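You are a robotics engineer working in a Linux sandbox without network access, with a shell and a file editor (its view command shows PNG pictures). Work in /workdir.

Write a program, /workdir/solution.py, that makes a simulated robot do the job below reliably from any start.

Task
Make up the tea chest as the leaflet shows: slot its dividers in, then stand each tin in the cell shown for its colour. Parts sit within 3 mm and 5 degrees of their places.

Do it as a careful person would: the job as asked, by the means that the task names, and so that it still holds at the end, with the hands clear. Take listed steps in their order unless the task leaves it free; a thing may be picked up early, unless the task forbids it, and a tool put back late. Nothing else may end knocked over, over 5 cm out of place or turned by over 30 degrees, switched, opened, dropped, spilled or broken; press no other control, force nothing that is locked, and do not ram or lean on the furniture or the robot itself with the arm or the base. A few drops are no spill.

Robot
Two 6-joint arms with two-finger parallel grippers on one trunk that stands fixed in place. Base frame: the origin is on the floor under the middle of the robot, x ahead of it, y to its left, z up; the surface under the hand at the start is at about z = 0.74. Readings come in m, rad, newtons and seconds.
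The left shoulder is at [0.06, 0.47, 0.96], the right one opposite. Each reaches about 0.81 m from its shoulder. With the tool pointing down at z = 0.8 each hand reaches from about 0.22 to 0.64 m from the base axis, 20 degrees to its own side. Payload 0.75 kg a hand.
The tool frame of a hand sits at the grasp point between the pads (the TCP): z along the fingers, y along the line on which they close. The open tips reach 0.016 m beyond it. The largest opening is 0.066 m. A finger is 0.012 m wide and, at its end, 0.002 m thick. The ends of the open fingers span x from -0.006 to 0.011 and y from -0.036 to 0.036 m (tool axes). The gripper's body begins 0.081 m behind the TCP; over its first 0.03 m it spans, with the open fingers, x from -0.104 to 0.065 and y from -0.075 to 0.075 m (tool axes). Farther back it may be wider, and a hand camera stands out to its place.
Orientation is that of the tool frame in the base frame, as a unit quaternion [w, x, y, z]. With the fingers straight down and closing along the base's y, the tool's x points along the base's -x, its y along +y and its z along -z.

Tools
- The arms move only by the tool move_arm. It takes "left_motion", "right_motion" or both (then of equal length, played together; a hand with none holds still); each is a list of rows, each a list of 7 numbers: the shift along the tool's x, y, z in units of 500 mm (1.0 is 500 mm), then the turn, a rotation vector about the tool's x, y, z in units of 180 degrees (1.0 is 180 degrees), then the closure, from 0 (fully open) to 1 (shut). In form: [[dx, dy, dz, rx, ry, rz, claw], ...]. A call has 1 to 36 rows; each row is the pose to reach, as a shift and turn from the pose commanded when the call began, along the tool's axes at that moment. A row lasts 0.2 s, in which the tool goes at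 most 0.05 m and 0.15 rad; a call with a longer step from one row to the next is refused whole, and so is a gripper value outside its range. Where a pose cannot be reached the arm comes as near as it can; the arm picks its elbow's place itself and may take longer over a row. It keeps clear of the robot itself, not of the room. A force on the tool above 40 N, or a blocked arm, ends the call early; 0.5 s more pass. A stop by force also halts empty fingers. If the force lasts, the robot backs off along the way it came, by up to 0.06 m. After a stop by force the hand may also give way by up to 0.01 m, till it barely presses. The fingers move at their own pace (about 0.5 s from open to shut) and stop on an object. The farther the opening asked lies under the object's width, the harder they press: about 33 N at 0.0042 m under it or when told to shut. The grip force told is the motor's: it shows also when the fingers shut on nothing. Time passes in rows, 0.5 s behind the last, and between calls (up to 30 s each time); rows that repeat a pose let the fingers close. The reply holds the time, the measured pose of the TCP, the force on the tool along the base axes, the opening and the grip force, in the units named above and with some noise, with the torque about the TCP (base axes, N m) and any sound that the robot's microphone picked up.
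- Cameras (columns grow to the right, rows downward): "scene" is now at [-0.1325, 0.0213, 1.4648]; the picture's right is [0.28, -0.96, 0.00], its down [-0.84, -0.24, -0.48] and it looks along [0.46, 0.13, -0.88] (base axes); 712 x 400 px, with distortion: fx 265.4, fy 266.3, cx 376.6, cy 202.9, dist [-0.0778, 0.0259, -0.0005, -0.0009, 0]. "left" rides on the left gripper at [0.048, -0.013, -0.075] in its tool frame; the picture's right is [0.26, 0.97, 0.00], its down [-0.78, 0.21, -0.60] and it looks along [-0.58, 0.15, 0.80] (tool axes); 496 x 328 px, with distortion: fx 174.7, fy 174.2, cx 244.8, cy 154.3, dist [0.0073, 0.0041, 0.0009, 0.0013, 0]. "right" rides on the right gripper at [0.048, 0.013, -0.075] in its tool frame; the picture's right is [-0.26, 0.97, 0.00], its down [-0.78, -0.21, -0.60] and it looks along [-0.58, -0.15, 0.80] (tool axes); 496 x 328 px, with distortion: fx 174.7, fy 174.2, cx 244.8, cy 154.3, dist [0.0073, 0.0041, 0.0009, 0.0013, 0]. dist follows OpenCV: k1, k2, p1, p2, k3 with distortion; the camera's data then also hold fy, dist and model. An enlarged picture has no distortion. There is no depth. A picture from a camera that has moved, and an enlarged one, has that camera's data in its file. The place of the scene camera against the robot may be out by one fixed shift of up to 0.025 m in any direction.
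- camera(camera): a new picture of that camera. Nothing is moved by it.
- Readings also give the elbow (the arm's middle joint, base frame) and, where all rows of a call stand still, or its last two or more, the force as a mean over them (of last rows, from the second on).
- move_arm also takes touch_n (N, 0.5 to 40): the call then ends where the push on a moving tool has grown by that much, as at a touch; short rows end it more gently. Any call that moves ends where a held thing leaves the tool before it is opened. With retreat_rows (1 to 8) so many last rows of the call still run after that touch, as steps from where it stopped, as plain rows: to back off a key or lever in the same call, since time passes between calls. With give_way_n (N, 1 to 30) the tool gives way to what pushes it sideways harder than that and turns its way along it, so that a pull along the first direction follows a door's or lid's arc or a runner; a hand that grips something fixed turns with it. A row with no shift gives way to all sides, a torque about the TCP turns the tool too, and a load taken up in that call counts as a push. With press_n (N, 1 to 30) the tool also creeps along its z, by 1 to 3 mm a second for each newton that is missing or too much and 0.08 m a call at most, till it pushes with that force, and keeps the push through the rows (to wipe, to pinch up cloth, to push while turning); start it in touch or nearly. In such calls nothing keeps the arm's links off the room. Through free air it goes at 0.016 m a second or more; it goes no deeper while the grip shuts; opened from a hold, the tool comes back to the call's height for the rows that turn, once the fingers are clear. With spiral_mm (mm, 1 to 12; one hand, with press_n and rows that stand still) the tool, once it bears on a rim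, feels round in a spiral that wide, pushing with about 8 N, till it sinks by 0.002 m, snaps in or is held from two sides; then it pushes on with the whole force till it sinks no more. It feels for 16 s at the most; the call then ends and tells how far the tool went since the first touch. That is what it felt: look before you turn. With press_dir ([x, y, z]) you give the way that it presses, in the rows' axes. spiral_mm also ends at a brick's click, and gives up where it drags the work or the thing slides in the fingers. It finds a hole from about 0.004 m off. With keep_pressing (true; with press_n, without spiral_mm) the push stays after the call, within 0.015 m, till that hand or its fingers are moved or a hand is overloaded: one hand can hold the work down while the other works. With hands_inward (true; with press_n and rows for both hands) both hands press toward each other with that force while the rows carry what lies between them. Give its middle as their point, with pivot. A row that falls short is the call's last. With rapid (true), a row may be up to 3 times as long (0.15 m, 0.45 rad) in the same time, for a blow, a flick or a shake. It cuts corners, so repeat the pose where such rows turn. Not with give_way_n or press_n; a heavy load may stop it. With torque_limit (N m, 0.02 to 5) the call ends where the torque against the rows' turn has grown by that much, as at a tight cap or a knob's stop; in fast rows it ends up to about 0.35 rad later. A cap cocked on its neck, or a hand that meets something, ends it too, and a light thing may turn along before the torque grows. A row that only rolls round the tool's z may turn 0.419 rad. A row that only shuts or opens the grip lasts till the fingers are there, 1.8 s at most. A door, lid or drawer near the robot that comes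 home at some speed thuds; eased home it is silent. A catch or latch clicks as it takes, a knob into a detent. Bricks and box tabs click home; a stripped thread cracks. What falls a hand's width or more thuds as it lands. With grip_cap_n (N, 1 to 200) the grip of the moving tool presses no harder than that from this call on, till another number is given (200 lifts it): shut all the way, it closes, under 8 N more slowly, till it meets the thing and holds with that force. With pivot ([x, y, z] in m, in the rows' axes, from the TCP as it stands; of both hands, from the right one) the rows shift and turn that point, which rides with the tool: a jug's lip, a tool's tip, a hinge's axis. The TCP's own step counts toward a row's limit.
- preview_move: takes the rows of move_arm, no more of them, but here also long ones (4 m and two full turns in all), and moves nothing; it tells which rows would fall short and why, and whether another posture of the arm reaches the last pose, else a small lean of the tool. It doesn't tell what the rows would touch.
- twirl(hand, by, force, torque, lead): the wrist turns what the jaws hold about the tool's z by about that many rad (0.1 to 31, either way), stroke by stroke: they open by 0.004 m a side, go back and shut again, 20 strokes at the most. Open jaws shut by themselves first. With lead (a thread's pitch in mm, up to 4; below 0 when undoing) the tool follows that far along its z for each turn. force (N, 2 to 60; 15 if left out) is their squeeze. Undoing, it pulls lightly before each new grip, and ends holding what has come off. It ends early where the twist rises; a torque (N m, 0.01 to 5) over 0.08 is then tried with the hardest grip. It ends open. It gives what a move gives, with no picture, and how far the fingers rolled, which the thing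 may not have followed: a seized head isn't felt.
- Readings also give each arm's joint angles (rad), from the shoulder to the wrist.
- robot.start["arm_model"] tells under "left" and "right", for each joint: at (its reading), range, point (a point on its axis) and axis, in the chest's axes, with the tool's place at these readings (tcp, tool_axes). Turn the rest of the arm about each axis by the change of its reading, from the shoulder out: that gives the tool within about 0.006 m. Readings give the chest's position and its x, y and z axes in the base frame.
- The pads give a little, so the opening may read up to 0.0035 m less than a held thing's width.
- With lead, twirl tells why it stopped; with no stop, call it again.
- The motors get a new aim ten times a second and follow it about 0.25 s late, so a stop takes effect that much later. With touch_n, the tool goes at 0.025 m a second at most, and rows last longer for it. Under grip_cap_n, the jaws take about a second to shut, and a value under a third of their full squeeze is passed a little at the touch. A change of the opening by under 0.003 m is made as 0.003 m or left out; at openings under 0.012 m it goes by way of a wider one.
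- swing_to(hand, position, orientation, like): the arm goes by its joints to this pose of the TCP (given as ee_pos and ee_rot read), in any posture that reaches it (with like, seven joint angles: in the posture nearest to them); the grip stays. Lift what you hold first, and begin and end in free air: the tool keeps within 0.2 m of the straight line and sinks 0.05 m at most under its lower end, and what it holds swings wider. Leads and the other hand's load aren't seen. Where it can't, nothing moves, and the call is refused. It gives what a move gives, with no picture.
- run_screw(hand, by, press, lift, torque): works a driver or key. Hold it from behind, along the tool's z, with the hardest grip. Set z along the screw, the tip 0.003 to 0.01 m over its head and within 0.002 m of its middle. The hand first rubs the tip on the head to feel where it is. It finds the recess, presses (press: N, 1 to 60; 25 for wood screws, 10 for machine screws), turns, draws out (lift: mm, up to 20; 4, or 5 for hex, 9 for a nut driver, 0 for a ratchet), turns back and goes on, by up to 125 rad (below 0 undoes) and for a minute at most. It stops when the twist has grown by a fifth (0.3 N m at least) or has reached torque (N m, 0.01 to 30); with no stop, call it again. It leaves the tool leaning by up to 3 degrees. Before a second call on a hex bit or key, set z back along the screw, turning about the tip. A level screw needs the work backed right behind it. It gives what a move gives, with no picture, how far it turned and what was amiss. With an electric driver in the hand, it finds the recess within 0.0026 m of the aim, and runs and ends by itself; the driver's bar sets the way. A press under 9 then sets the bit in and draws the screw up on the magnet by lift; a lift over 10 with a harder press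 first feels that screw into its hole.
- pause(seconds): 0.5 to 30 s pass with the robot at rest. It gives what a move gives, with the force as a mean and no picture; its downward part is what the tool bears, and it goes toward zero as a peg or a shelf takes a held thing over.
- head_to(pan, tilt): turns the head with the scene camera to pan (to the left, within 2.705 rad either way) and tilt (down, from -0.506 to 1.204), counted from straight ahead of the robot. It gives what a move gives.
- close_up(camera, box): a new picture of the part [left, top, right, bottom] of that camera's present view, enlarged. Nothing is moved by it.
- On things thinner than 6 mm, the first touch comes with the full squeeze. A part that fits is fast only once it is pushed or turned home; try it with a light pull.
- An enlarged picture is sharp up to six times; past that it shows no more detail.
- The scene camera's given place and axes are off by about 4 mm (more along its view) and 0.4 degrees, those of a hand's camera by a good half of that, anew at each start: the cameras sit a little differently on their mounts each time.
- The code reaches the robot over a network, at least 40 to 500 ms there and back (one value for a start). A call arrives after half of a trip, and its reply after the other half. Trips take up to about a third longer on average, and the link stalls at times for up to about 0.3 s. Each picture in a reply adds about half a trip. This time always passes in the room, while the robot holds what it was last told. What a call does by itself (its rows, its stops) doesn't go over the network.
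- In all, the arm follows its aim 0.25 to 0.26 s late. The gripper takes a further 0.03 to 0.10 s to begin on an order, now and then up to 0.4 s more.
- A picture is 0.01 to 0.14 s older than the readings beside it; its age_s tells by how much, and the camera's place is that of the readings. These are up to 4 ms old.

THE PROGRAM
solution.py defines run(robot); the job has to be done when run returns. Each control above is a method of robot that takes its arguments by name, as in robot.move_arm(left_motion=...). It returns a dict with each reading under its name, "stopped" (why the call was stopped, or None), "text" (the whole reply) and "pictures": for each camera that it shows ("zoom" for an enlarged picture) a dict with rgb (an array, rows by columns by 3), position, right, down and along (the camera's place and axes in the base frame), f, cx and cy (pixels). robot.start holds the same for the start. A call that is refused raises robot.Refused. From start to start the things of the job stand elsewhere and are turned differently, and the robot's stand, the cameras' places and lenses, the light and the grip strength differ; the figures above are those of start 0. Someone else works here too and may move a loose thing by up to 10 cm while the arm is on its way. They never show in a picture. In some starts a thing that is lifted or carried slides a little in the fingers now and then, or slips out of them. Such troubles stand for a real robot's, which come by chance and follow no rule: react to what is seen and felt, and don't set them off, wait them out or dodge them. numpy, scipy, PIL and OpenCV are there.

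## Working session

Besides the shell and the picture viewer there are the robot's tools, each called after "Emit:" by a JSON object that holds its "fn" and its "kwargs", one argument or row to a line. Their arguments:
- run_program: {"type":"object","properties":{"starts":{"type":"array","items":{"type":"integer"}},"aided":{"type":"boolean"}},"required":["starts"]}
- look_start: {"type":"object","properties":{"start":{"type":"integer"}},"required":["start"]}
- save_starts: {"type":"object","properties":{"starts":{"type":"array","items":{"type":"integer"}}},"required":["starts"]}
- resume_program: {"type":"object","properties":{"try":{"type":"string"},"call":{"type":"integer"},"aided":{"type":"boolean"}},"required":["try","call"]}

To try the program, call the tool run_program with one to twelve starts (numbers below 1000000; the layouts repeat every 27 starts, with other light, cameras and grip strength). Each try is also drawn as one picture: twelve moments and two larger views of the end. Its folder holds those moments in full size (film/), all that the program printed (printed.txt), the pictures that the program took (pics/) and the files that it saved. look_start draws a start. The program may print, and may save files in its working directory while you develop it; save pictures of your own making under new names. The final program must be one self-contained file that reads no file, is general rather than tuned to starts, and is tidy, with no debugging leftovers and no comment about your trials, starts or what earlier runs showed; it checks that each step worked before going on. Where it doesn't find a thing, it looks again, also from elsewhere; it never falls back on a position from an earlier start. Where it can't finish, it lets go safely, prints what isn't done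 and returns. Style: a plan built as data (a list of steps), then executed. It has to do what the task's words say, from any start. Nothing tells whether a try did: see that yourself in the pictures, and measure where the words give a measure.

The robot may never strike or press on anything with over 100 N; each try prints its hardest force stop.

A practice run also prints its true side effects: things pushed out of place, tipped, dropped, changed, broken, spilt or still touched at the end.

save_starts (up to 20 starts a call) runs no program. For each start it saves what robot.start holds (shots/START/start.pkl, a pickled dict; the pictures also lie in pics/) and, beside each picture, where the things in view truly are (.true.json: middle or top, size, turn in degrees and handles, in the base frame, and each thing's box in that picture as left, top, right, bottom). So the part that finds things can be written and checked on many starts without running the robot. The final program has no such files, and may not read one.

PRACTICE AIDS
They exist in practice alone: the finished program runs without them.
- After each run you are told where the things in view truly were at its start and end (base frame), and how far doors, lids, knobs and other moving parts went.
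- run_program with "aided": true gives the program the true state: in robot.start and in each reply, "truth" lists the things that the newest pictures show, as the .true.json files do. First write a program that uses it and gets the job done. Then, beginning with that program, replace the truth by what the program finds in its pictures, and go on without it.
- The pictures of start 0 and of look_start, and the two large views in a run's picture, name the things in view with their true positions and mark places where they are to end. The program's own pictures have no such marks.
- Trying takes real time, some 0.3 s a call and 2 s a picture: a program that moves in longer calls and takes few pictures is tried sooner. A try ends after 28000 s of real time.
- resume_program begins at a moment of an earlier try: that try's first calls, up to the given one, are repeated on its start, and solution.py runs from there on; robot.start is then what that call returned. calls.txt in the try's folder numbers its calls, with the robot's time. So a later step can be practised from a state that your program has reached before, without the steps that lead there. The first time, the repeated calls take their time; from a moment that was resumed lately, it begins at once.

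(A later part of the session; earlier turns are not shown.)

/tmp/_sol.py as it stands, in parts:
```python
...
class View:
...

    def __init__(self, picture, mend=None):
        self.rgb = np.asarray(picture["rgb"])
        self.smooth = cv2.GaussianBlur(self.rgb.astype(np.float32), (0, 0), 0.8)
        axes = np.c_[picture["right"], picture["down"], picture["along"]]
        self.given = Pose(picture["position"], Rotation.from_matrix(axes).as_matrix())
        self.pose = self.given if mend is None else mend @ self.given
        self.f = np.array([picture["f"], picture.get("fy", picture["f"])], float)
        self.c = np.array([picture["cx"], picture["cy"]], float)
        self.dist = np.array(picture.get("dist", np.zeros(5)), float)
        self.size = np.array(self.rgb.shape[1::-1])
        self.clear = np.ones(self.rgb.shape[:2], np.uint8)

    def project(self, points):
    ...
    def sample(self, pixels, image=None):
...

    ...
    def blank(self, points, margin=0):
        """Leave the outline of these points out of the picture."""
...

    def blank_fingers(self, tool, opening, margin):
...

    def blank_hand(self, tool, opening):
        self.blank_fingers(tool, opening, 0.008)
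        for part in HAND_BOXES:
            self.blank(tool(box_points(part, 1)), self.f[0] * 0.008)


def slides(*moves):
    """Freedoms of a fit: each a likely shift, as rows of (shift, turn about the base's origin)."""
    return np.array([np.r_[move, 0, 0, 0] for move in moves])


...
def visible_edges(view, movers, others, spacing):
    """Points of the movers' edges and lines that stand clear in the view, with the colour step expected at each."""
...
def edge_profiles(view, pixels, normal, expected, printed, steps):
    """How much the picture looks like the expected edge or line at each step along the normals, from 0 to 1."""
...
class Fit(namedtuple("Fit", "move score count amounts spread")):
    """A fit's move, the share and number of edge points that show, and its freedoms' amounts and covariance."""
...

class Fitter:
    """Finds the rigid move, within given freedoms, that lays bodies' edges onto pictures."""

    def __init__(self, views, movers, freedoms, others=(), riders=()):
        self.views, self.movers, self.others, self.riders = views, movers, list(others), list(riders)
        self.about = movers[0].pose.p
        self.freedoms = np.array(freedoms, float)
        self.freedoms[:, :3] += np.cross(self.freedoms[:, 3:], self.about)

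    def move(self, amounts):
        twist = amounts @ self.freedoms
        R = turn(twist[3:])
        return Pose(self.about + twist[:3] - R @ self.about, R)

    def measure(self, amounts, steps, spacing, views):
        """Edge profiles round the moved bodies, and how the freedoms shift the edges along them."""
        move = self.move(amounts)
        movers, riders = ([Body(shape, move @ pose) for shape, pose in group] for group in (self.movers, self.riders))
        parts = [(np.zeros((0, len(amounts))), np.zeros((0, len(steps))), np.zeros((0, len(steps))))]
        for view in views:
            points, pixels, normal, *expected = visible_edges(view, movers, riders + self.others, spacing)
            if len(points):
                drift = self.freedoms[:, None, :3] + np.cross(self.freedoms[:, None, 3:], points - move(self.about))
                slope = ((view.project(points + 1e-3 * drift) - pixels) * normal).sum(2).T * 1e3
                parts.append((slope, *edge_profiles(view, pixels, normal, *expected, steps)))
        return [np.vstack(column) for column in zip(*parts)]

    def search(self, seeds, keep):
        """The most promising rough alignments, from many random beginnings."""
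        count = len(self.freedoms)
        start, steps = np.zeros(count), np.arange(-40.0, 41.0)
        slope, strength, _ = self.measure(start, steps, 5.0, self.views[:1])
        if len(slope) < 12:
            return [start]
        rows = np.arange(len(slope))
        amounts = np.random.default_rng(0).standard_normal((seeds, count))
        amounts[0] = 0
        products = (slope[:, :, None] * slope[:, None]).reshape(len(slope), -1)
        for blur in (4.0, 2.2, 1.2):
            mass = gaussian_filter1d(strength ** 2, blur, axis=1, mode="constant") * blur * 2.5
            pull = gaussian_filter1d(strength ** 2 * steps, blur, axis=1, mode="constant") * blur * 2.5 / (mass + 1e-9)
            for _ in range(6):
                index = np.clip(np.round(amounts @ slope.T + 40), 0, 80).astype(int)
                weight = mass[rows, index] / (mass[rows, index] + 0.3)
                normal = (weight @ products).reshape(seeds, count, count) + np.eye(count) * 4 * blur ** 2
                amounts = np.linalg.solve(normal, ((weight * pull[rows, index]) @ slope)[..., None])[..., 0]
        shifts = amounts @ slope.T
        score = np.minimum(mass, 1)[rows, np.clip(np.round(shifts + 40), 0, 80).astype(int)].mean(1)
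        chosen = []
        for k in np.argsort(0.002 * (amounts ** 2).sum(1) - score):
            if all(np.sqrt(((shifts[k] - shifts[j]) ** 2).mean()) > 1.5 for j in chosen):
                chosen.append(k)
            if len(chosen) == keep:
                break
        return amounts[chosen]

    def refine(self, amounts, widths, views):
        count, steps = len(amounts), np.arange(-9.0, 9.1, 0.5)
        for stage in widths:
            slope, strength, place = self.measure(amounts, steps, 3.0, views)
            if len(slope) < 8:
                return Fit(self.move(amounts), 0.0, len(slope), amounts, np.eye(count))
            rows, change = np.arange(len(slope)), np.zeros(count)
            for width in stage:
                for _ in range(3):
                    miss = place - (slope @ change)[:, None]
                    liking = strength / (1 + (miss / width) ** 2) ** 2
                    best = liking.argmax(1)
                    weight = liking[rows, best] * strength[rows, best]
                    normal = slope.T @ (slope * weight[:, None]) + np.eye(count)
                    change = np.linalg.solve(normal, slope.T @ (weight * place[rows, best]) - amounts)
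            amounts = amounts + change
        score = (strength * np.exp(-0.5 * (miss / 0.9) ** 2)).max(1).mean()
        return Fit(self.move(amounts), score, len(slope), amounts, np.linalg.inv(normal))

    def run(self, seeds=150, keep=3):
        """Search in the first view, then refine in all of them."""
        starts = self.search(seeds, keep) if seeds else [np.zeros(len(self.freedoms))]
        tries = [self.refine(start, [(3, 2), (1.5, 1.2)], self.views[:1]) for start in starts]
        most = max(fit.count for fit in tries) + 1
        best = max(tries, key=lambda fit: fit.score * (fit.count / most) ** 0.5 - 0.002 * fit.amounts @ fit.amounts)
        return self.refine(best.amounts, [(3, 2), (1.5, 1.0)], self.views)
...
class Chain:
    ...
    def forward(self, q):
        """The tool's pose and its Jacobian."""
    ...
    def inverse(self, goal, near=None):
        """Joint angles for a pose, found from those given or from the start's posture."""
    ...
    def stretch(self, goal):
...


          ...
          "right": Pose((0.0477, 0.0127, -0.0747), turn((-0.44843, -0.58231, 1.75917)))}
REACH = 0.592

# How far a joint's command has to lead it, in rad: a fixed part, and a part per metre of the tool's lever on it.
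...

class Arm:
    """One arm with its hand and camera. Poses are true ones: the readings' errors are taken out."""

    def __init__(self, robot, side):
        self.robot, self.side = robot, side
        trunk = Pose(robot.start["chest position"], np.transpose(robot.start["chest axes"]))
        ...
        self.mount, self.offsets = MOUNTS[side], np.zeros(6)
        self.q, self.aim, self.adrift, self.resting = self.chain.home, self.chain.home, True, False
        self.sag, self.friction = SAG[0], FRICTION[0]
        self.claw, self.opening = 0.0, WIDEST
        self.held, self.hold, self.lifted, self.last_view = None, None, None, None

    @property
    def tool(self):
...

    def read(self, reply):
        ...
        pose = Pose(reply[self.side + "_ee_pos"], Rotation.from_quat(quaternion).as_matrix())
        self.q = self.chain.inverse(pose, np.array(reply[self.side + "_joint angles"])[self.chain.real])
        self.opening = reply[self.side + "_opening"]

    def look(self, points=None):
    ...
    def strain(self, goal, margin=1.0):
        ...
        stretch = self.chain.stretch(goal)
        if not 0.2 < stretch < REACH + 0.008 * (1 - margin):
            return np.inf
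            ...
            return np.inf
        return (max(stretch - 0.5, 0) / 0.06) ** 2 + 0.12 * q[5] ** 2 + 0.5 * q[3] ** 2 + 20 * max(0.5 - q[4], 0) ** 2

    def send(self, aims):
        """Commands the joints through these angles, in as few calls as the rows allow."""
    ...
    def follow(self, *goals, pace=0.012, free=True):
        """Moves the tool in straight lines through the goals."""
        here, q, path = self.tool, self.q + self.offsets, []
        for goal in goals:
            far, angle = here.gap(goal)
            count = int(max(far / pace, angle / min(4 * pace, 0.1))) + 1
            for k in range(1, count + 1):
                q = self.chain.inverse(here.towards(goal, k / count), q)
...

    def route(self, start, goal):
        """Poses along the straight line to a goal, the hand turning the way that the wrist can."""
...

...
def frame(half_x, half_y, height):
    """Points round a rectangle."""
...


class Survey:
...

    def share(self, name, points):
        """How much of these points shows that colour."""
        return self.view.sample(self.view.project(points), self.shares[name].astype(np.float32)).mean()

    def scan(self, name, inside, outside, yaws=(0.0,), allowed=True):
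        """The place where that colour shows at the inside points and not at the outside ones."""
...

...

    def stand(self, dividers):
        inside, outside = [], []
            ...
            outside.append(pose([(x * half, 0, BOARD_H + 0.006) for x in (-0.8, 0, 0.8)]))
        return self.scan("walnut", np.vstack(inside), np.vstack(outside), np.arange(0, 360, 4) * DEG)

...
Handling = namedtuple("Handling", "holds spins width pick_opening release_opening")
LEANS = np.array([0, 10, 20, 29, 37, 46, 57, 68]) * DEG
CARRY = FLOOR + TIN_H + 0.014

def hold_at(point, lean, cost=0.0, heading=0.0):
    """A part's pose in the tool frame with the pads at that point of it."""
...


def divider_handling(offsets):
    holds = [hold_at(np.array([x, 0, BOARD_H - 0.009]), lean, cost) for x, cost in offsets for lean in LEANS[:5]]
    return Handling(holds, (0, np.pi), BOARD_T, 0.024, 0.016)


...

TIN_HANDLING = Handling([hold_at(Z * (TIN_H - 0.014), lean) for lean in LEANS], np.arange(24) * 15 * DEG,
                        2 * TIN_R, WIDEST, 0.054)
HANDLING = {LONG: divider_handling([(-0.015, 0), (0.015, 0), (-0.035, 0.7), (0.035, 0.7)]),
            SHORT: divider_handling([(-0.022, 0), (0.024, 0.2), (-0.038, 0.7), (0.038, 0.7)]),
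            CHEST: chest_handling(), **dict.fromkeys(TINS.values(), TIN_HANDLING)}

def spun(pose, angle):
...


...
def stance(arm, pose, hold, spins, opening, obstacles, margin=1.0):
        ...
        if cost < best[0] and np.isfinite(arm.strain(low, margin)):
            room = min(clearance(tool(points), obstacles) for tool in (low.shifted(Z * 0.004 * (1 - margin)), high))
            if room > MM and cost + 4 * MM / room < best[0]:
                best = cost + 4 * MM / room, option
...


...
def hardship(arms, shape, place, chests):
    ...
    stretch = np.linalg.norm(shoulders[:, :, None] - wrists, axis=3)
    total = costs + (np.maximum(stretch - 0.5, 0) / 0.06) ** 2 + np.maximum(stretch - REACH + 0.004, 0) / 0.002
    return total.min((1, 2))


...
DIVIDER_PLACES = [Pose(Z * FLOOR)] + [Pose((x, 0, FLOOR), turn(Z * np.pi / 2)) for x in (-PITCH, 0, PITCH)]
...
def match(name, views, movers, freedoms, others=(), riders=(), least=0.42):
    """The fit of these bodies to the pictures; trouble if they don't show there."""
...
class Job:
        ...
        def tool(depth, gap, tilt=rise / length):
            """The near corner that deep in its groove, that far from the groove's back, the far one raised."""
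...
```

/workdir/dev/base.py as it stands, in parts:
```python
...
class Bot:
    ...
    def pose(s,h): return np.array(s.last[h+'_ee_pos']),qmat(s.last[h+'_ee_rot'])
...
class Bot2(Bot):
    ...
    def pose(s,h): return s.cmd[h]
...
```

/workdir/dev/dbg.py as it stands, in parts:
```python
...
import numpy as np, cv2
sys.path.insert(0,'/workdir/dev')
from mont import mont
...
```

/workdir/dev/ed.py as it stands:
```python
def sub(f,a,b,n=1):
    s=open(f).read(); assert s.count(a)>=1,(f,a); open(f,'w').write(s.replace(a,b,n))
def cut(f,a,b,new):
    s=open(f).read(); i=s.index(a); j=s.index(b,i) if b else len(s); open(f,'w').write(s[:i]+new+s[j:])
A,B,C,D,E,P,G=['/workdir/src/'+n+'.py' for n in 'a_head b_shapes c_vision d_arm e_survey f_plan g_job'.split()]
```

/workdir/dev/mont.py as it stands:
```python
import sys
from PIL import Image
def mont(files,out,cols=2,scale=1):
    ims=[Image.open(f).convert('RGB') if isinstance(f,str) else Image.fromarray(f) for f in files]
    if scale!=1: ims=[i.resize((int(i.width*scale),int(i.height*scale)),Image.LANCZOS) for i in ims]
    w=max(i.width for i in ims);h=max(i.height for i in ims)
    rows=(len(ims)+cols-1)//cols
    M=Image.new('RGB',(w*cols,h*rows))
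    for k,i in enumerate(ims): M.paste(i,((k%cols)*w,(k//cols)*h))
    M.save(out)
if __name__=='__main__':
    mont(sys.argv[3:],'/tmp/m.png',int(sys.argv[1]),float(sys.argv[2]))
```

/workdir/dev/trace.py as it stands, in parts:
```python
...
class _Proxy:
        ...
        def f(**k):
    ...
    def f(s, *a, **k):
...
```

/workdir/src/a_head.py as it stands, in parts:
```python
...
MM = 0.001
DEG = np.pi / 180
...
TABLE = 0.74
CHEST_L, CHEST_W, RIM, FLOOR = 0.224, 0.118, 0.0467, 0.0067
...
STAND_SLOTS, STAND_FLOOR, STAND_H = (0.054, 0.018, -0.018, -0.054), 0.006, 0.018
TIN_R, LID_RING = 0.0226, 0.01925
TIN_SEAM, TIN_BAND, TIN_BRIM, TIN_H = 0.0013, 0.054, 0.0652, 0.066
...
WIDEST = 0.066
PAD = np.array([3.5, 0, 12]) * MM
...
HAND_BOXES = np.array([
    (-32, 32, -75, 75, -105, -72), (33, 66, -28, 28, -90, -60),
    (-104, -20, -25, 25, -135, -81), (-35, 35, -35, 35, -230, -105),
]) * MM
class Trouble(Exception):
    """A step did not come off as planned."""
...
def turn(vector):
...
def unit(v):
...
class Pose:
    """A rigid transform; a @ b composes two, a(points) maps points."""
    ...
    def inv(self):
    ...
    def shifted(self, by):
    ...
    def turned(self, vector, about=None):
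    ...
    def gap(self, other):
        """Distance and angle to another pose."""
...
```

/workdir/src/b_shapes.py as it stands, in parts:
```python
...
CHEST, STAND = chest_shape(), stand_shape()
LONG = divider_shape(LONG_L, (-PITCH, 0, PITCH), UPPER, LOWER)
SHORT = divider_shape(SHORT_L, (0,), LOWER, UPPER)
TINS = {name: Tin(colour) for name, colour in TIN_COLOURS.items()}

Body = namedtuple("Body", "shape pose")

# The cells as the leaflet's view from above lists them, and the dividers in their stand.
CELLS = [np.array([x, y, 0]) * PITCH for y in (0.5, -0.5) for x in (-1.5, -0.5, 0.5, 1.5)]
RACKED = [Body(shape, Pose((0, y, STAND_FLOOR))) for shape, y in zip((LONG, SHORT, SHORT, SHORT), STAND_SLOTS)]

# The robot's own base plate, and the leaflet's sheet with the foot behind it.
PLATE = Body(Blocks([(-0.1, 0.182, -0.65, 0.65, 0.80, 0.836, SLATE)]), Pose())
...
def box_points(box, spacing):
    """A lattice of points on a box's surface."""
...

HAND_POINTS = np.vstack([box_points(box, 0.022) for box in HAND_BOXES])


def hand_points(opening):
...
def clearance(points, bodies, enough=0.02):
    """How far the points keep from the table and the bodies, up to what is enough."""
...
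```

```bash
cd /workdir && sed -n 270,540p src/g_job.py
```

```text
        if all(hardship(*task, [self.chest])[0] < (6 if isinstance(task[1], Tin) else 3.5) for task in tasks):
            return
        leg = chest_shift(self.arms, self.chest, tasks, self.inside(self.chest), self.others())
        if leg:
            self.hover(leg)
            chest = self.sight_chest(leg.arm, leg.arm.look())
            try:
                self.close_on(leg.arm, "chest", chest, leg.hold)
                leg.arm.follow(leg.target @ self.chest.inv() @ leg.arm.tool, pace=0.004, free=False)
            finally:
                leg.arm.held = "chest"
                self.let_go(leg.arm)
            self.chest = leg.target
            self.survey()

    def check_grip(self, arm):
        if not arm.grips(HANDLING[SHAPES[arm.held]].width):
            name, arm.held = arm.held, None
            raise Trouble(f"the {name} is not in the fingers")

    def partner(self, arm):
        return self.arms[1 - self.arms.index(arm)]

    def post_watcher(self, arm, place):
        """Brings the free hand to where its camera sees the side of the divider that is to go in there."""
        watcher, point = self.partner(arm), place.p + Z * 0.04
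        busy = cKDTree(np.vstack([(pose @ arm.hold.inv())(hand_points(WIDEST)) for pose in (place, carried(place))]))
        toward, options = np.sign(point[1] - watcher.chain.shoulder[1]), []
        for heading, slant, distance in product(np.arange(30, 151, 15) * DEG, (62 * DEG, 52 * DEG), (0.28, 0.34, 0.42)):
            pose = watcher.facing(point, toward * heading, slant, distance)
            cost, points = watcher.strain(pose), pose(hand_points(WIDEST))
            if np.isfinite(cost) and clearance(points, self.everything(), 0.03) > 0.025 and busy.query(points)[0].min() > 0.06:
                edge_on = abs(hand_axes(toward * heading)[:, 0] @ place.R[:, 0])
                options.append((cost + 5 * edge_on ** 2 + 10 * distance - 3 * slant, pose))
        if options:
            watcher.claw = 0.0
            watcher.travel(min(options, key=lambda option: option[0])[1])

    def observe(self, arm, slide, twist):
        """Finds how the part sits in the fingers, and where the chest is as this hand sees it."""
        self.check_grip(arm)
        held, watcher = Body(SHAPES[arm.held], arm.tool @ squared(arm.hold)), self.partner(arm)
        views = [arm.look()]
        chest = self.sight_chest(arm, views[0], [held])
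        region = np.vstack([chest(CHEST.corners), held.pose(held.shape.corners)])
        outer = [self.overhead(region)]
        if not watcher.resting:
            outer.append(watcher.look(region))
            outer[-1].blank_hand(arm.tool, arm.opening)
        for view in outer:
            freedoms = anywhere(chest.p, 0.003, 0.4 * DEG)
            fit = Fitter([view], [Body(CHEST, chest)], freedoms, [held] + self.others(), self.inside(chest)).run()
            if fit.score > 0.42 and fit.count > 60:
                view.pose = fit.move.inv() @ view.pose
                views.insert(0, view)
        x, y, z = arm.tool.R.T
        freedoms = np.vstack([slides(x * slide, y * 0.5 * MM, z * slide),
                              swivels(arm.tool(PAD), x * 0.4 * DEG, y * twist, z * 0.25 * DEG)])
        around = [Body(CHEST, chest)] + self.inside(chest) + self.others()
        arm.hold = arm.tool.inv() @ match(arm.held, views, [held], freedoms, around, least=0.33).move @ held.pose
        return chest

    def sight_chest(self, arm, view, others=()):
        freedoms = np.vstack([anywhere(arm.tool.p, 0.8 * MM, 0.25 * DEG), along_table(self.chest.p, 0.003, 1 * DEG)])
        movers = [Body(CHEST, self.chest)] + self.inside(self.chest, Blocks)
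        chest = match("chest", [view], movers, freedoms, [*others, *self.others()],
                      self.inside(self.chest, Tin)).move @ self.chest
        self.chest = level(chest)
        return chest

    def let_go(self, arm):
        arm.grip(HANDLING[SHAPES[arm.held]].release_opening)
        arm.held = None
        arm.follow(arm.tool.shifted(Z * 0.025), pace=0.005, free=False)
        arm.follow(arm.tool.shifted(Z * 0.03))

    # ------------------------------------------------------------ putting in

    def enter(self, arm, above, within):
        """Lowers the part into an opening; where it meets the edge, lifts it a little and tries again."""
        for dx, dy in ((0, 0), (0, 0), (1, 1), (-1, -1), (1, -1), (-1, 1)):
            shift = np.array([dx, dy, 0]) * 0.7 * MM
            arm.follow(above.shifted(shift + Z * 0.006), pace=0.005)
            arm.follow(above.shifted(shift), pace=0.003)
            arm.follow(within.shifted(shift), pace=0.002, free=False)
            if arm.tool.p[2] - within.p[2] < 0.0035:
                return
            arm.follow(above.shifted(Z * 0.012), pace=0.005, free=False)
        raise Trouble(f"the {arm.held} does not go in")

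    def press_home(self, arm, home):
        """Pushes the part straight down from where it is; tells whether it got to its seat."""
        for share in (0.3, 0.4, 0.6, 1.0):
            goal = Pose(arm.tool.p + Z * share * (home.p[2] - MM - arm.tool.p[2]), home.R)
            arm.follow(goal, pace=0.003, free=False)
            if arm.tool.p[2] - goal.p[2] > 0.0045:
                return False
        return True

    def slot(self, arm, place):
        """Lowers one end of the divider into its groove, then the other, and pushes it home."""
        length, end = SHAPES[arm.held].length, np.sign(arm.hold.inv()(PAD)[0])
        corner, rise = X * end * length / 2, np.sqrt(length * 0.6 * MM)
        aside, askew, push, swept = np.zeros(3), 0.0, 2 * MM, False

        def tool(depth, gap, tilt=rise / length):
            """The near corner that deep in its groove, that far from the groove's back, the far one raised."""
            shift = X * end * (0.5 * MM - gap - max(depth, 0) * tilt) + Z * (BOARD_H - depth)
            return chest @ place @ Pose().turned(Y * end * tilt + Z * askew, corner).shifted(shift) @ arm.hold.inv()

        self.go(arm, carried(self.chest @ place) @ arm.hold.inv())
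        self.post_watcher(arm, self.chest @ place)
        chest = self.observe(arm, 0.004, 5 * DEG)
        arm.follow(tool(-0.015, 1.5 * MM))
        for _ in range(14):
            chest = self.observe(arm, MM, 2 * DEG)
            near, far = ((chest @ place).inv() @ arm.tool @ arm.hold)([corner, -corner])
            near_depth, far_depth = BOARD_H - near[2], BOARD_H - far[2]
            if min(near_depth, far_depth) > BOARD_H - 2 * MM:
                return
            if near_depth < 1.8 * MM or abs(near[1]) > 1.3 * MM:
                if near_depth > -0.003:
                    aside[:2] -= 0.6 * (near - corner + X * end * MM)[:2]
                    arm.follow(tool(-0.012, 1.5 * MM), pace=0.004, free=False)
                for depth, free in ((-0.003, True), (0.004, False)):
                    arm.follow(tool(depth, 1.5 * MM).shifted((chest @ place).R @ aside), pace=0.002, free=free)
            elif far_depth < 1.8 * MM:
                on_rim, fits = far_depth > -MM, abs(far[0]) < length / 2 + 0.8 * MM
                if on_rim and fits and not swept:
                    for share in (0.7, 1.6):
                        askew = share * end * np.copysign(max(abs(far[1]), MM), far[1]) / length
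                        arm.follow(tool(rise + 0.0045, -push), pace=0.001, free=False)
                    askew, swept = askew / 4, True
                    continue
                if on_rim:
                    push, swept = push + 0.7 * MM, False
                    arm.follow(tool(0.0055, 0), pace=0.003, free=False)
                arm.follow(tool(0.005, -push), tool(rise + 0.0045, -push), pace=0.001, free=False)
            else:
                askew = 0.0
                arm.follow(tool((near_depth + far_depth) / 2, 0.5 * MM, 0), pace=0.002, free=False)
                self.press_home(arm, tool(BOARD_H, 0.5 * MM, 0))
        raise Trouble(f"the {arm.held} does not go in")

    def lower(self, arm, place):
        """Lowers the tin into its cell."""
        def tool(height):
            return (chest @ place).shifted(Z * height) @ arm.hold.inv()

        self.go(arm, carried(self.chest @ place) @ arm.hold.inv())
        chest = self.observe(arm, 0.003, 3 * DEG)
        self.enter(arm, tool(BOARD_H + 0.004), tool(BOARD_H - 0.008))
        if not self.press_home(arm, tool(0)):
            raise Trouble(f"the {arm.held} sticks on its way down")

    def set_down(self, arm, spot):
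        name = arm.held
        self.go(arm, carried(spot) @ arm.hold.inv())
        self.check_grip(arm)
        arm.follow(spot.shifted(Z * 0.012) @ arm.hold.inv())
        arm.follow(spot.shifted(Z * -0.001) @ arm.hold.inv(), pace=0.002, free=False)
        self.loose[name] = Body(SHAPES[name], level(arm.tool @ arm.hold))
        self.let_go(arm)

    def confirm(self, arm, name, place):
        """Checks with the hand's camera that the part sits in its place."""
        arm.grip(WIDEST)
        view = arm.look()
        chest = self.sight_chest(arm, view, [Body(SHAPES[name], self.chest @ place)])
        part = Body(SHAPES[name], chest @ place)
        around = [Body(CHEST, chest)] + self.inside(chest)
        move = match(name, [view], [part], anywhere(part.pose.p, 1.5 * MM, 1 * DEG), around, least=0.3).move
        off = move(part.pose(part.shape.centre)) - part.pose(part.shape.centre)
        if np.abs(off).max() > 3 * MM or np.linalg.norm(turn_vector(move.R)[:2]) > 4 * DEG:
            raise Trouble(f"the {name} is not seated")
        self.fitted[name] = Body(part.shape, place)

    def fetch(self, name):
        """Picks a part up, by way of a stop on the table where no arm reaches both it and its place."""
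        for _ in range(3):
            shape, source = self.loose[name]
            leg = first_leg(self.arms, shape, source, self.chest @ self.places[name], self.everything(name))
            if not leg.arm:
                self.shift_chest()
                continue
            self.take(name, leg)
            if leg.target.p[2] > TABLE + FLOOR / 2:
                return leg.arm
            self.set_down(leg.arm, leg.target)
        raise Trouble(f"no arm has a clear way to bring the {name} to its place")

    def put_in(self, name):
        shape, handling = SHAPES[name], HANDLING[SHAPES[name]]
        arm = next((arm for arm in self.arms if arm.held == name), None) or self.fetch(name)
        target = stance(arm, self.chest @ self.places[name], arm.hold, handling.spins, handling.release_opening,
                        self.everything(), margin=0.2)[1]
        if target is None:
            raise Trouble(f"the {name}'s place is out of reach")
        place = self.chest.inv() @ target
        (self.lower if isinstance(shape, Tin) else self.slot)(arm, place)
        self.let_go(arm)
        self.confirm(arm, name, place)

    def lift_hands(self):
        for arm in self.arms:
            if not arm.resting:
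                if not arm.held and arm.claw > 1 - 0.012 / WIDEST:
                    arm.grip(min(arm.opening + 0.012, WIDEST))
                rise = max(0.002, TABLE + CARRY + TIN_H - arm.tool.p[2])
                arm.follow(arm.tool.shifted(Z * rise), pace=0.006, free=False)
                if arm.held and not arm.grips(HANDLING[SHAPES[arm.held]].width):
                    arm.held = None

    def recover(self):
        """Gets the hands clear and, once the table is known, looks at it afresh."""
        self.lift_hands()
        if "leaflet" in self.loose:
            self.survey()


# ---------------------------------------------------------------- the plan

Step = namedtuple("Step", "title action arguments")
TRIES = 6

PREPARATION = [Step("find the chest", Job.take_bearings, ()),
               Step("read the leaflet", Job.read_leaflet, ()),
               Step("find the dividers and the tins", Job.survey, ()),
               Step("bring the chest within reach", Job.shift_chest, ())]


def assembly(job):
    """The leaflet's steps. Of the tins, those whose cells are hardest to reach go in first."""
    tins = sorted((name for name in job.places if name not in DIVIDERS),
                  key=lambda name: -hardship(job.arms, SHAPES[name], job.places[name], [job.chest])[0])
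    return ([Step(f"slot in the {name}", Job.put_in, (name,)) for name in DIVIDERS]
            + [Step(f"stand the {name} in its cell", Job.put_in, (name,)) for name in tins]
            + [Step("look the chest over", Job.clear_view, ())])


def carry_out(job, steps):
    """Does the steps in turn, trying each again after a fresh look; gives those that are left undone."""
    for number, step in enumerate(steps):
        for attempt in range(TRIES):
            try:
                if attempt:
                    job.recover()
                step.action(job, *step.arguments)
                break
            except (Trouble, job.robot.Refused) as trouble:
                reason = trouble
        else:
            print(f"Could not {step.title}: {reason}.")
            return steps[number:]
    return []


def run(robot):
    job = Job(robot)
    undone = carry_out(job, PREPARATION) or carry_out(job, assembly(job))
    if undone:
        print("Not done: " + "; ".join(step.title for step in undone) + ".")
```

```bash
cd /workdir && cp -r src dev/src_025plus && cat > /tmp/e1.py <<'EOF'
import sys; sys.path.insert(0,'/workdir/dev')
from ed import *
# ---- fitter: per-view sways
cut(C,'class Fitter:','    def search(self','''class Fitter:
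    """Finds the rigid move, within given freedoms, that lays bodies' edges onto pictures.

    Sways, one set of rows for each view, tell what more each freedom seems to move the bodies in that view.
    """

    def __init__(self, views, movers, freedoms, others=(), riders=(), sways=None):
        self.movers, self.others, self.riders = movers, list(others), list(riders)
        self.about = movers[0].pose.p
        self.freedoms = self.centred(freedoms)
        self.views = [(view, self.centred(freedoms + sway)) for view, sway in zip(views, sways or [0] * len(views))]

    def centred(self, freedoms):
        return np.c_[freedoms[:, :3] + np.cross(freedoms[:, 3:], self.about), freedoms[:, 3:]]

    def move(self, twist):
        R = turn(twist[3:])
        return Pose(self.about + twist[:3] - R @ self.about, R)

    def measure(self, amounts, steps, spacing, views):
        """Edge profiles round the moved bodies, and how the freedoms shift the edges along them."""
        parts = [(np.zeros((0, len(amounts))), np.zeros((0, len(steps))), np.zeros((0, len(steps))))]
        for view, freedoms in views:
            move = self.move(amounts @ freedoms)
            movers, riders = (moved(group, move) for group in (self.movers, self.riders))
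            points, pixels, normal, *expected = visible_edges(view, movers, riders + self.others, spacing)
            if len(points):
                drift = freedoms[:, None, :3] + np.cross(freedoms[:, None, 3:], points - move(self.about))
                slope = ((view.project(points + 1e-3 * drift) - pixels) * normal).sum(2).T * 1e3
                parts.append((slope, *edge_profiles(view, pixels, normal, *expected, steps)))
        return [np.vstack(column) for column in zip(*parts)]

''')
sub(C,'return Fit(self.move(amounts), 0.0,','return Fit(self.move(amounts @ self.freedoms), 0.0,')
sub(C,'return Fit(self.move(amounts), score,','return Fit(self.move(amounts @ self.freedoms), score,')
cut(C,'        tries = [self.refine(start',None,'''        tries = [self.refine(start, [(3, 2), (1.5, 1.2)], self.views[:1]) for start in starts]
        return self.refine(tries[likeliest(tries)].amounts, [(3, 2), (1.5, 1.0)], self.views)
''')
sub(C,'class Fitter:','''def likeliest(fits):
    most = max(fit.count for fit in fits) + 1
    return np.argmax([fit.score * (fit.count / most) ** 0.5 - 0.002 * fit.amounts @ fit.amounts for fit in fits])


class Fitter:''')
sub(C,'''        self.given = Pose(picture["position"], Rotation.from_matrix(axes).as_matrix())
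        self.pose = self.given if mend is None else mend @ self.given
''','''        self.pose = mend @ Pose(picture["position"], Rotation.from_matrix(axes).as_matrix())
''')
sub(C,'def __init__(self, picture, mend=None):','def __init__(self, picture, mend=Pose()):')
cut(C,'    def blank_hand(self','def slides(','''    def blank_arm(self, arm):
        self.blank_fingers(arm.tool, arm.opening, 0.008)
        for part in HAND_BOXES:
            self.blank(arm.tool(box_points(part, 1)), self.f[0] * 0.008)
        joints = [arm.tool(arm.chain.wrist), arm.elbow, arm.chain.shoulder]
        for a, b in zip(joints, joints[1:]):
            self.blank(np.vstack([a + JOINT_HULL, b + JOINT_HULL]))


''')
sub(B,'''Body = namedtuple("Body", "shape pose")
''','''Body = namedtuple("Body", "shape pose")


def moved(bodies, move):
    return [Body(shape, move @ pose) for shape, pose in bodies]

''')
sub(B,'''HAND_POINTS = np.vstack([box_points(box, 0.022) for box in HAND_BOXES])
''','''HAND_POINTS = np.vstack([box_points(box, 0.022) for box in HAND_BOXES])
JOINT_HULL = box_points(np.array([-0.035, 0.035] * 3), 1)
''')
# ---- arm
sub(D,'REACH = 0.592\n','''EASY_REACH, FULL_REACH = 0.592, 0.602
''')
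sub(D,'''class Arm:''','''def reach_cost(stretch):
    return (np.maximum(stretch - 0.5, 0) / 0.06) ** 2 + (np.maximum(stretch - 0.56, 0) / 0.018) ** 2


class Arm:''')
sub(D,'''        self.held, self.hold, self.lifted, self.last_view = None, None, None, None
''','''        self.held, self.hold, self.last_view = None, None, None
        self.read(robot.start)
''')
sub(D,'''        self.q, self.aim, self.adrift, self.resting = self.chain.home, self.chain.home, True, False
''','''        self.aim, self.adrift, self.resting = self.chain.home, True, False
''')
sub(D,'''        self.claw, self.opening = 0.0, WIDEST
        self.held, self.hold, self.last_view = None, None, None
''','''        self.claw, self.held, self.hold, self.last_view = 0.0, None, None, None
''')
sub(D,'''        self.q = self.chain.inverse(pose, np.array(reply[self.side + "_joint angles"])[self.chain.real])
        self.opening = reply[self.side + "_opening"]
''','''        self.joints = np.array(reply[self.side + "_joint angles"])
        self.q = self.chain.inverse(pose, self.joints[self.chain.real])
        self.opening, self.elbow = reply[self.side + "_opening"], np.array(reply[self.side + "_elbow"])
''')
sub(D,'0.2 < stretch < REACH + 0.008 * (1 - margin)','0.2 < stretch < EASY_REACH + 0.008 * (1 - margin)')
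sub(D,'return (max(stretch - 0.5, 0) / 0.06) ** 2 + 0.12','return reach_cost(stretch) + 0.12')
sub(D,'''        for goal in goals:
            far, angle''','''        for goal in goals:
            if self.chain.stretch(goal) > FULL_REACH:
                raise Trouble(f"the {self.side} arm is too short for the move")
            far, angle''')
cut(D,'    def route(self',None,'''    def within_reach(self, pose):
        """The pose, drawn in toward the shoulder where the arm's length ends."""
        out = pose(self.chain.wrist) - self.chain.shoulder
        return pose.shifted(-unit(out * [1, 1, 0]) * 1.2 * max(np.linalg.norm(out) - FULL_REACH + 0.002, 0))

    def rise(self, by, pace=0.012, free=True):
        self.follow(self.within_reach(self.tool.shifted(Z * by)), pace=pace, free=free)

    def route(self, goal):
        """Poses along the straight line to a goal, the hand turning the way that the wrist can."""
        start, first, last = self.tool, self.q + self.offsets, self.chain.inverse(goal)
        count = int(max(start.gap(goal)[0] / 0.035, np.abs(last - first)[[0, 3, 4, 5]].sum() / 0.11)) + 1
        way = [Pose(start.p + share * (goal.p - start.p), self.chain.forward(first + share * (last - first))[0].R)
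               for share in np.arange(1, count) / count]
        return [self.within_reach(pose) for pose in way] + [goal]

    def travel(self, goal):
        self.follow(*self.route(goal), pace=0.04)

    def grip(self, opening):
        self.claw = 1 - opening / WIDEST
        self.send([self.aim] * 2)

    def grips(self, width):
        return max(width - 0.005, 0.0015) < self.opening < width + 0.0015

    def park(self):
        """Takes the arm out of the way, keeping what it holds level and low."""
        if self.resting:
            return
        goal = self.rest
        if self.held:
            out = self.tool(self.chain.wrist) - self.chain.shoulder
            goal = self.tool.turned(Z * -np.arctan2(out[1], out[0]), self.chain.shoulder)
            goal = goal.shifted(X * (0.3 - np.linalg.norm(out[:2])))
        self.travel(goal)
        if self.adrift:
            self.pin(goal)
        self.resting = not self.held

    def pin(self, pose):
        """A swing by the joints to a pose close by, after which it is known again what is commanded."""
        quaternion = np.roll(Rotation.from_matrix(pose.R).as_quat(), 1)
        self.read(self.robot.swing_to(hand=self.side, position=pose.p.tolist(), orientation=quaternion.tolist(),
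                                      like=self.joints.tolist()))
        self.aim, self.adrift = self.chain.inverse(pose, self.q), False
''')
# ---- survey
cut(E,'    def share(self','    def scan(','''    def share(self, name, points):
        """How much of these points shows that colour."""
        return self.view.sample(self.view.project(points), self.shares[name].astype(np.float32)).mean()

''')
sub(E,'def stand(self, dividers):','def stand(self, dividers, yaws):')
sub(E,'''        return self.scan("walnut", np.vstack(inside), np.vstack(outside), np.arange(0, 360, 4) * DEG)''','''        if not inside:
            return self.scan("slate", frame(0.037, 0.062, STAND_H), frame(0.058, 0.083, STAND_H / 2), yaws)
        return self.scan("walnut", np.vstack(inside), np.vstack(outside), yaws)''')
# ---- plan
sub(P,'CARRY = FLOOR + TIN_H + 0.014','CARRY = FLOOR + TIN_H + 0.024')
sub(P,'BOARD_H - 0.009]), lean, cost)','BOARD_H - 0.014]), lean, cost)')
cut(P,'TIN_HANDLING =','HANDLING = {LONG','''def tin_handling():
    holds = [hold_at(np.array([min(0.012 * np.tan(lean) - 0.5 * MM, 0.006), 0, TIN_H - depth]), lean, cost)
             for depth, cost in ((0.017, 0), (0.0125, 0.7)) for lean in LEANS]
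    return Handling(holds, np.arange(24) * 15 * DEG, 2 * TIN_R, WIDEST, 0.054)


''')
sub(P,'dict.fromkeys(TINS.values(), TIN_HANDLING)','dict.fromkeys(TINS.values(), tin_handling())')
sub(P,'''            room = min(clearance(tool(points), obstacles) for tool in (low.shifted(Z * 0.004 * (1 - margin)), high))
''','''            room = min(clearance(tool(points), obstacles) for tool in (low, high)) + 0.003 * (1 - margin)
''')
sub(P,'''    total = costs + (np.maximum(stretch - 0.5, 0) / 0.06) ** 2 + np.maximum(stretch - REACH + 0.004, 0) / 0.002
    return total.min((1, 2))''','''    return (costs + reach_cost(stretch)).min((1, 2))''')
EOF
python /tmp/e1.py && cat > /tmp/t.py <<'EOF'
import sys; sys.path.insert(0,'/workdir/dev')
from dbg import *
# neighbour clearance of tin holds in a corner / middle cell with all others present
ch=Pose((0.4,0,TABLE))
obs=[Body(CHEST,ch)]+[Body(s,ch@p) for s,p in zip((LONG,SHORT,SHORT,SHORT),DIVIDER_PLACES)]
T=TINS['red']
for k in (0,1):
  o=obs+[Body(T,ch@Pose(c+Z*FLOOR)) for i,c in enumerate(CELLS) if i!=k]
  for h in HANDLING[T].holds[:5]+HANDLING[T].holds[8:13]:
    r=[clearance((spun(ch@Pose(CELLS[k]+Z*FLOOR),s)@h.pose.inv())(hand_points(.054)),o)*1e3 for s in np.arange(24)*15*DEG]
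    print(k,(h.pose.inv()(PAD)*1e3).round(1),round(h.cost,1),' '.join('%4.1f'%v for v in r[:13]))
for S,p in ((LONG,DIVIDER_PLACES[0]),(SHORT,DIVIDER_PLACES[1])):
  o=[Body(CHEST,ch)]+([] if S is LONG else [obs[1],obs[3]])
  st=[Body(STAND,ch)]+[Body(s,ch@q) for s,q in RACKED]
  i=0 if S is LONG else 1
  print([ (round(clearance((ch@p@h.pose.inv())(hand_points(.016)),o)*1e3,1), round(clearance((ch@RACKED[i].pose@h.pose.inv())(hand_points(.024)),st[:i+1]+st[i+2:])*1e3,1)) for h in HANDLING[S].holds])
EOF
python /tmp/t.py
```

```text
0 [-0.5  0.  49. ] 0.0 -5.0 -5.0 -2.2  3.6 -3.2 -5.0 -5.0 -5.0 -2.2  5.0 -2.2 -5.0 -5.0
0 [ 1.6  0.  49. ] 0.2 -5.0 -6.4 -2.8  3.5 -3.1 -5.0 -5.0 -6.4 -2.8  3.5 -2.8 -6.4 -5.0
0 [ 3.9  0.  49. ] 1.0 -5.3 -6.2 -4.2  2.1 -2.2 -5.1 -5.3 -6.2 -4.2  2.1 -4.2 -6.2 -5.3
0 [ 6.  0. 49.] 2.1 -5.4 -7.4 -4.3  0.2 -2.4 -5.2 -5.4 -7.4 -4.3  0.2 -4.3 -7.4 -5.4
0 [ 6.  0. 49.] 3.4 -5.5 -8.6 -6.9 -1.8 -1.1 -4.8 -5.5 -8.6 -6.9 -1.8 -6.9 -8.6 -5.5
0 [-0.5  0.  53.5] 0.7 -3.8 -4.5 -0.6  5.0 -1.1 -4.5 -3.8 -4.5 -0.6  6.2 -0.6 -4.5 -3.8
0 [ 1.6  0.  53.5] 1.0 -3.8 -4.3 -2.0  5.1 -1.6 -3.2 -3.8 -4.3 -2.0  5.1 -2.0 -4.3 -3.8
0 [ 3.9  0.  53.5] 1.7 -3.7 -4.0 -1.5  4.0 -1.9 -3.5 -3.7 -4.0 -1.5  4.0 -1.5 -4.0 -3.7
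0 [ 6.   0.  53.5] 2.8 -4.1 -5.9 -2.9  2.6 -1.9 -3.7 -4.1 -5.9 -2.9  2.6 -2.9 -5.9 -4.1
0 [ 6.   0.  53.5] 4.1 -3.8 -6.2 -4.8  0.3 -1.1 -3.5 -3.8 -6.2 -4.8  0.3 -4.8 -6.2 -3.8
1 [-0.5  0.  49. ] 0.0 -5.0 -5.0 -2.2  3.6 -3.2 -5.0 -5.0 -5.0 -3.2  3.6 -2.2 -5.0 -5.0
1 [ 1.6  0.  49. ] 0.2 -5.0 -6.4 -2.8  3.5 -3.1 -6.4 -5.0 -6.4 -3.1  3.5 -2.8 -6.4 -5.0
1 [ 3.9  0.  49. ] 1.0 -5.3 -6.2 -4.2  2.1 -4.2 -6.2 -5.3 -6.2 -4.2  2.1 -4.2 -6.2 -5.3
1 [ 6.  0. 49.] 2.1 -5.4 -7.4 -4.3  0.2 -4.3 -7.4 -5.4 -7.4 -4.3  0.2 -4.3 -7.4 -5.4
1 [ 6.  0. 49.] 3.4 -5.5 -8.6 -6.9 -1.8 -6.9 -8.6 -5.5 -8.6 -6.9 -1.8 -6.9 -8.6 -5.5
1 [-0.5  0.  53.5] 0.7 -3.8 -4.5 -0.6  5.0 -1.1 -4.5 -3.8 -4.5 -1.1  5.0 -0.6 -4.5 -3.8
1 [ 1.6  0.  53.5] 1.0 -3.8 -4.3 -2.0  5.1 -2.0 -4.3 -3.8 -4.3 -2.0  5.1 -2.0 -4.3 -3.8
1 [ 3.9  0.  53.5] 1.7 -3.7 -4.0 -1.5  4.0 -1.9 -4.0 -3.7 -4.0 -1.9  4.0 -1.5 -4.0 -3.7
1 [ 6.   0.  53.5] 2.8 -4.1 -5.9 -2.9  2.6 -2.9 -5.9 -4.1 -5.9 -2.9  2.6 -2.9 -5.9 -4.1
1 [ 6.   0.  53.5] 4.1 -3.8 -6.2 -4.8  0.3 -4.8 -6.2 -3.8 -6.2 -4.8  0.3 -4.8 -6.2 -3.8
[(20.0, np.float64(10.0)), (20.0, np.float64(9.2)), (20.0, np.float64(8.6)), (np.float64(18.7), np.float64(8.1)), (np.float64(5.9), np.float64(6.3)), (20.0, np.float64(10.0)), (20.0, np.float64(9.2)), (20.0, np.float64(8.6)), (20.0, np.float64(8.1)), (np.float64(19.9), np.float64(6.3)), (20.0, np.float64(10.0)), (20.0, np.float64(9.2)), (20.0, np.float64(8.6)), (20.0, np.float64(8.1)), (np.float64(16.1), np.float64(7.9)), (20.0, np.float64(10.0)), (20.0, np.float64(9.2)), (20.0, np.float64(8.6)), (20.0, np.float64(8.1)), (np.float64(19.9), np.float64(6.3))]
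[(np.float64(8.4), np.float64(10.0)), (np.float64(11.8), np.float64(9.2)), (np.float64(11.8), np.float64(8.6)), (np.float64(7.3), np.float64(8.1)), (np.float64(3.3), np.float64(6.3)), (np.float64(13.1), np.float64(10.0)), (np.float64(9.7), np.float64(9.2)), (np.float64(6.1), np.float64(8.6)), (np.float64(2.1), np.float64(8.1)), (np.float64(-1.0), np.float64(6.3)), (np.float64(4.5), np.float64(10.0)), (np.float64(1.4), np.float64(9.2)), (np.float64(-0.9), np.float64(8.6)), (np.float64(-1.3), np.float64(8.1)), (np.float64(-1.1), np.float64(6.3)), (np.float64(2.3), np.float64(10.0)), (np.float64(4.8), np.float64(9.2)), (np.float64(7.1), np.float64(8.6)), (np.float64(6.9), np.float64(8.1)), (np.float64(5.9), np.float64(6.3))]
```

```bash
cd /workdir && grep -c "sways" src/c_vision.py && grep -n "def pin\|def rise\|def within_reach" src/d_arm.py && grep -n "tin_handling" src/f_plan.py
```

```text
2
195:    def within_reach(self, pose):
200:    def rise(self, by, pace=0.012, free=True):
235:    def pin(self, pose):
31:def tin_handling():
39:            CHEST: chest_handling(), **dict.fromkeys(TINS.values(), tin_handling())}
```

```bash
cd /workdir && for k in red long short; do :; done; python - <<'EOF'
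import re,glob,collections,numpy as np
d=collections.defaultdict(list)
for f in glob.glob('/workdir/runs/02[45]_*/trace.txt'):
    ctx=''
    for l in open(f):
        m=re.match(r'\[\d+ \d+s\] ([A-Z_]+)',l)
        if m and m[1] in('OBSERVE','CONFIRM','TAKE','SURVEY','TAKE_BEARINGS'): ctx=m[1];k=0
        m=re.search(r'fit\d+ (\w+) v(\d) sc ([\d.]+) n (\d+)',l)
        if m:
            n=m[1] if m[1] in('chest','stand','long','short') else 'tin'
            k+=1
            d[ctx,n,m[2],k if ctx=='OBSERVE' and n=='chest' else 0].append((float(m[3]),int(m[4])))
for k,v in sorted(d.items()):
    v=np.array(v); print(k,len(v),np.percentile(v[:,0],[0,5,25,50,90]).round(2),np.percentile(v[:,1],[0,5,50]).round())
EOF
```

```text
Traceback (most recent call last):
  File "<stdin>", line 11, in <module>
NameError: name 'k' is not defined
```

```bash
cd /workdir && cat > dev/scores.py <<'EOF'
import re,glob,collections,sys,numpy as np
d=collections.defaultdict(list)
for f in glob.glob('/workdir/runs/%s_*/trace.txt'%sys.argv[1]):
    ctx='';k=0
    for l in open(f):
        m=re.match(r'\[\d+ \d+s\] ([A-Z_]+)',l)
        if m and m[1] in('OBSERVE','CONFIRM','TAKE','SURVEY','TAKE_BEARINGS','LOCATE','CHECK_HOLD','INSPECT','CLOSE_ON'): ctx=m[1];k=0
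        m=re.search(r'fit\d+ (\w+) v(\d) sc ([\d.]+) n (\d+)',l)
        if m:
            n=m[1] if m[1] in('chest','stand','long','short') else 'tin'
            k+=1
            d[ctx,n,m[2],k if ctx=='OBSERVE' and n=='chest' else 0].append((float(m[3]),int(m[4])))
for k,v in sorted(d.items()):
    v=np.array(v); print(k,len(v),np.percentile(v[:,0],[0,5,25,50,90]).round(2),np.percentile(v[:,1],[0,5,50]).round())
EOF
python dev/scores.py '02[45]'
```

```text
('', 'chest', '1', 0) 169 [0.62 0.73 0.78 0.8  0.85] [186. 230. 317.]
('CONFIRM', 'chest', '1', 0) 115 [0.55 0.62 0.71 0.76 0.82] [ 97. 177. 375.]
('CONFIRM', 'long', '1', 0) 12 [0.47 0.48 0.51 0.62 0.76] [69. 75. 98.]
('CONFIRM', 'short', '1', 0) 34 [0.46 0.5  0.51 0.56 0.62] [38. 44. 54.]
('CONFIRM', 'tin', '1', 0) 69 [0.44 0.53 0.64 0.7  0.81] [ 88.  91. 109.]
('OBSERVE', 'chest', '1', 1) 352 [0.5  0.67 0.72 0.75 0.83] [103. 195. 499.]
('OBSERVE', 'chest', '1', 2) 352 [0.51 0.7  0.78 0.81 0.88] [237. 319. 574.]
('OBSERVE', 'chest', '1', 3) 275 [0.68 0.71 0.76 0.8  0.85] [152. 178. 415.]
('OBSERVE', 'long', '3', 0) 81 [0.58 0.59 0.68 0.73 0.79] [259. 316. 477.]
('OBSERVE', 'short', '3', 0) 194 [0.29 0.4  0.56 0.65 0.77] [ 30.  63. 140.]
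('OBSERVE', 'tin', '2', 0) 77 [0.2  0.21 0.53 0.58 0.65] [156. 169. 191.]
('SURVEY', 'chest', '1', 0) 41 [0.21 0.24 0.85 0.86 0.92] [133. 137. 194.]
('TAKE', 'long', '1', 0) 12 [0.65 0.69 0.74 0.81 0.83] [ 66.  67. 104.]
('TAKE', 'short', '1', 0) 35 [0.62 0.69 0.74 0.84 0.89] [39. 42. 64.]
('TAKE', 'stand', '1', 0) 47 [0.7  0.74 0.76 0.79 0.85] [295. 304. 387.]
('TAKE', 'tin', '1', 0) 92 [0.37 0.45 0.57 0.63 0.76] [ 96. 106. 122.]
```

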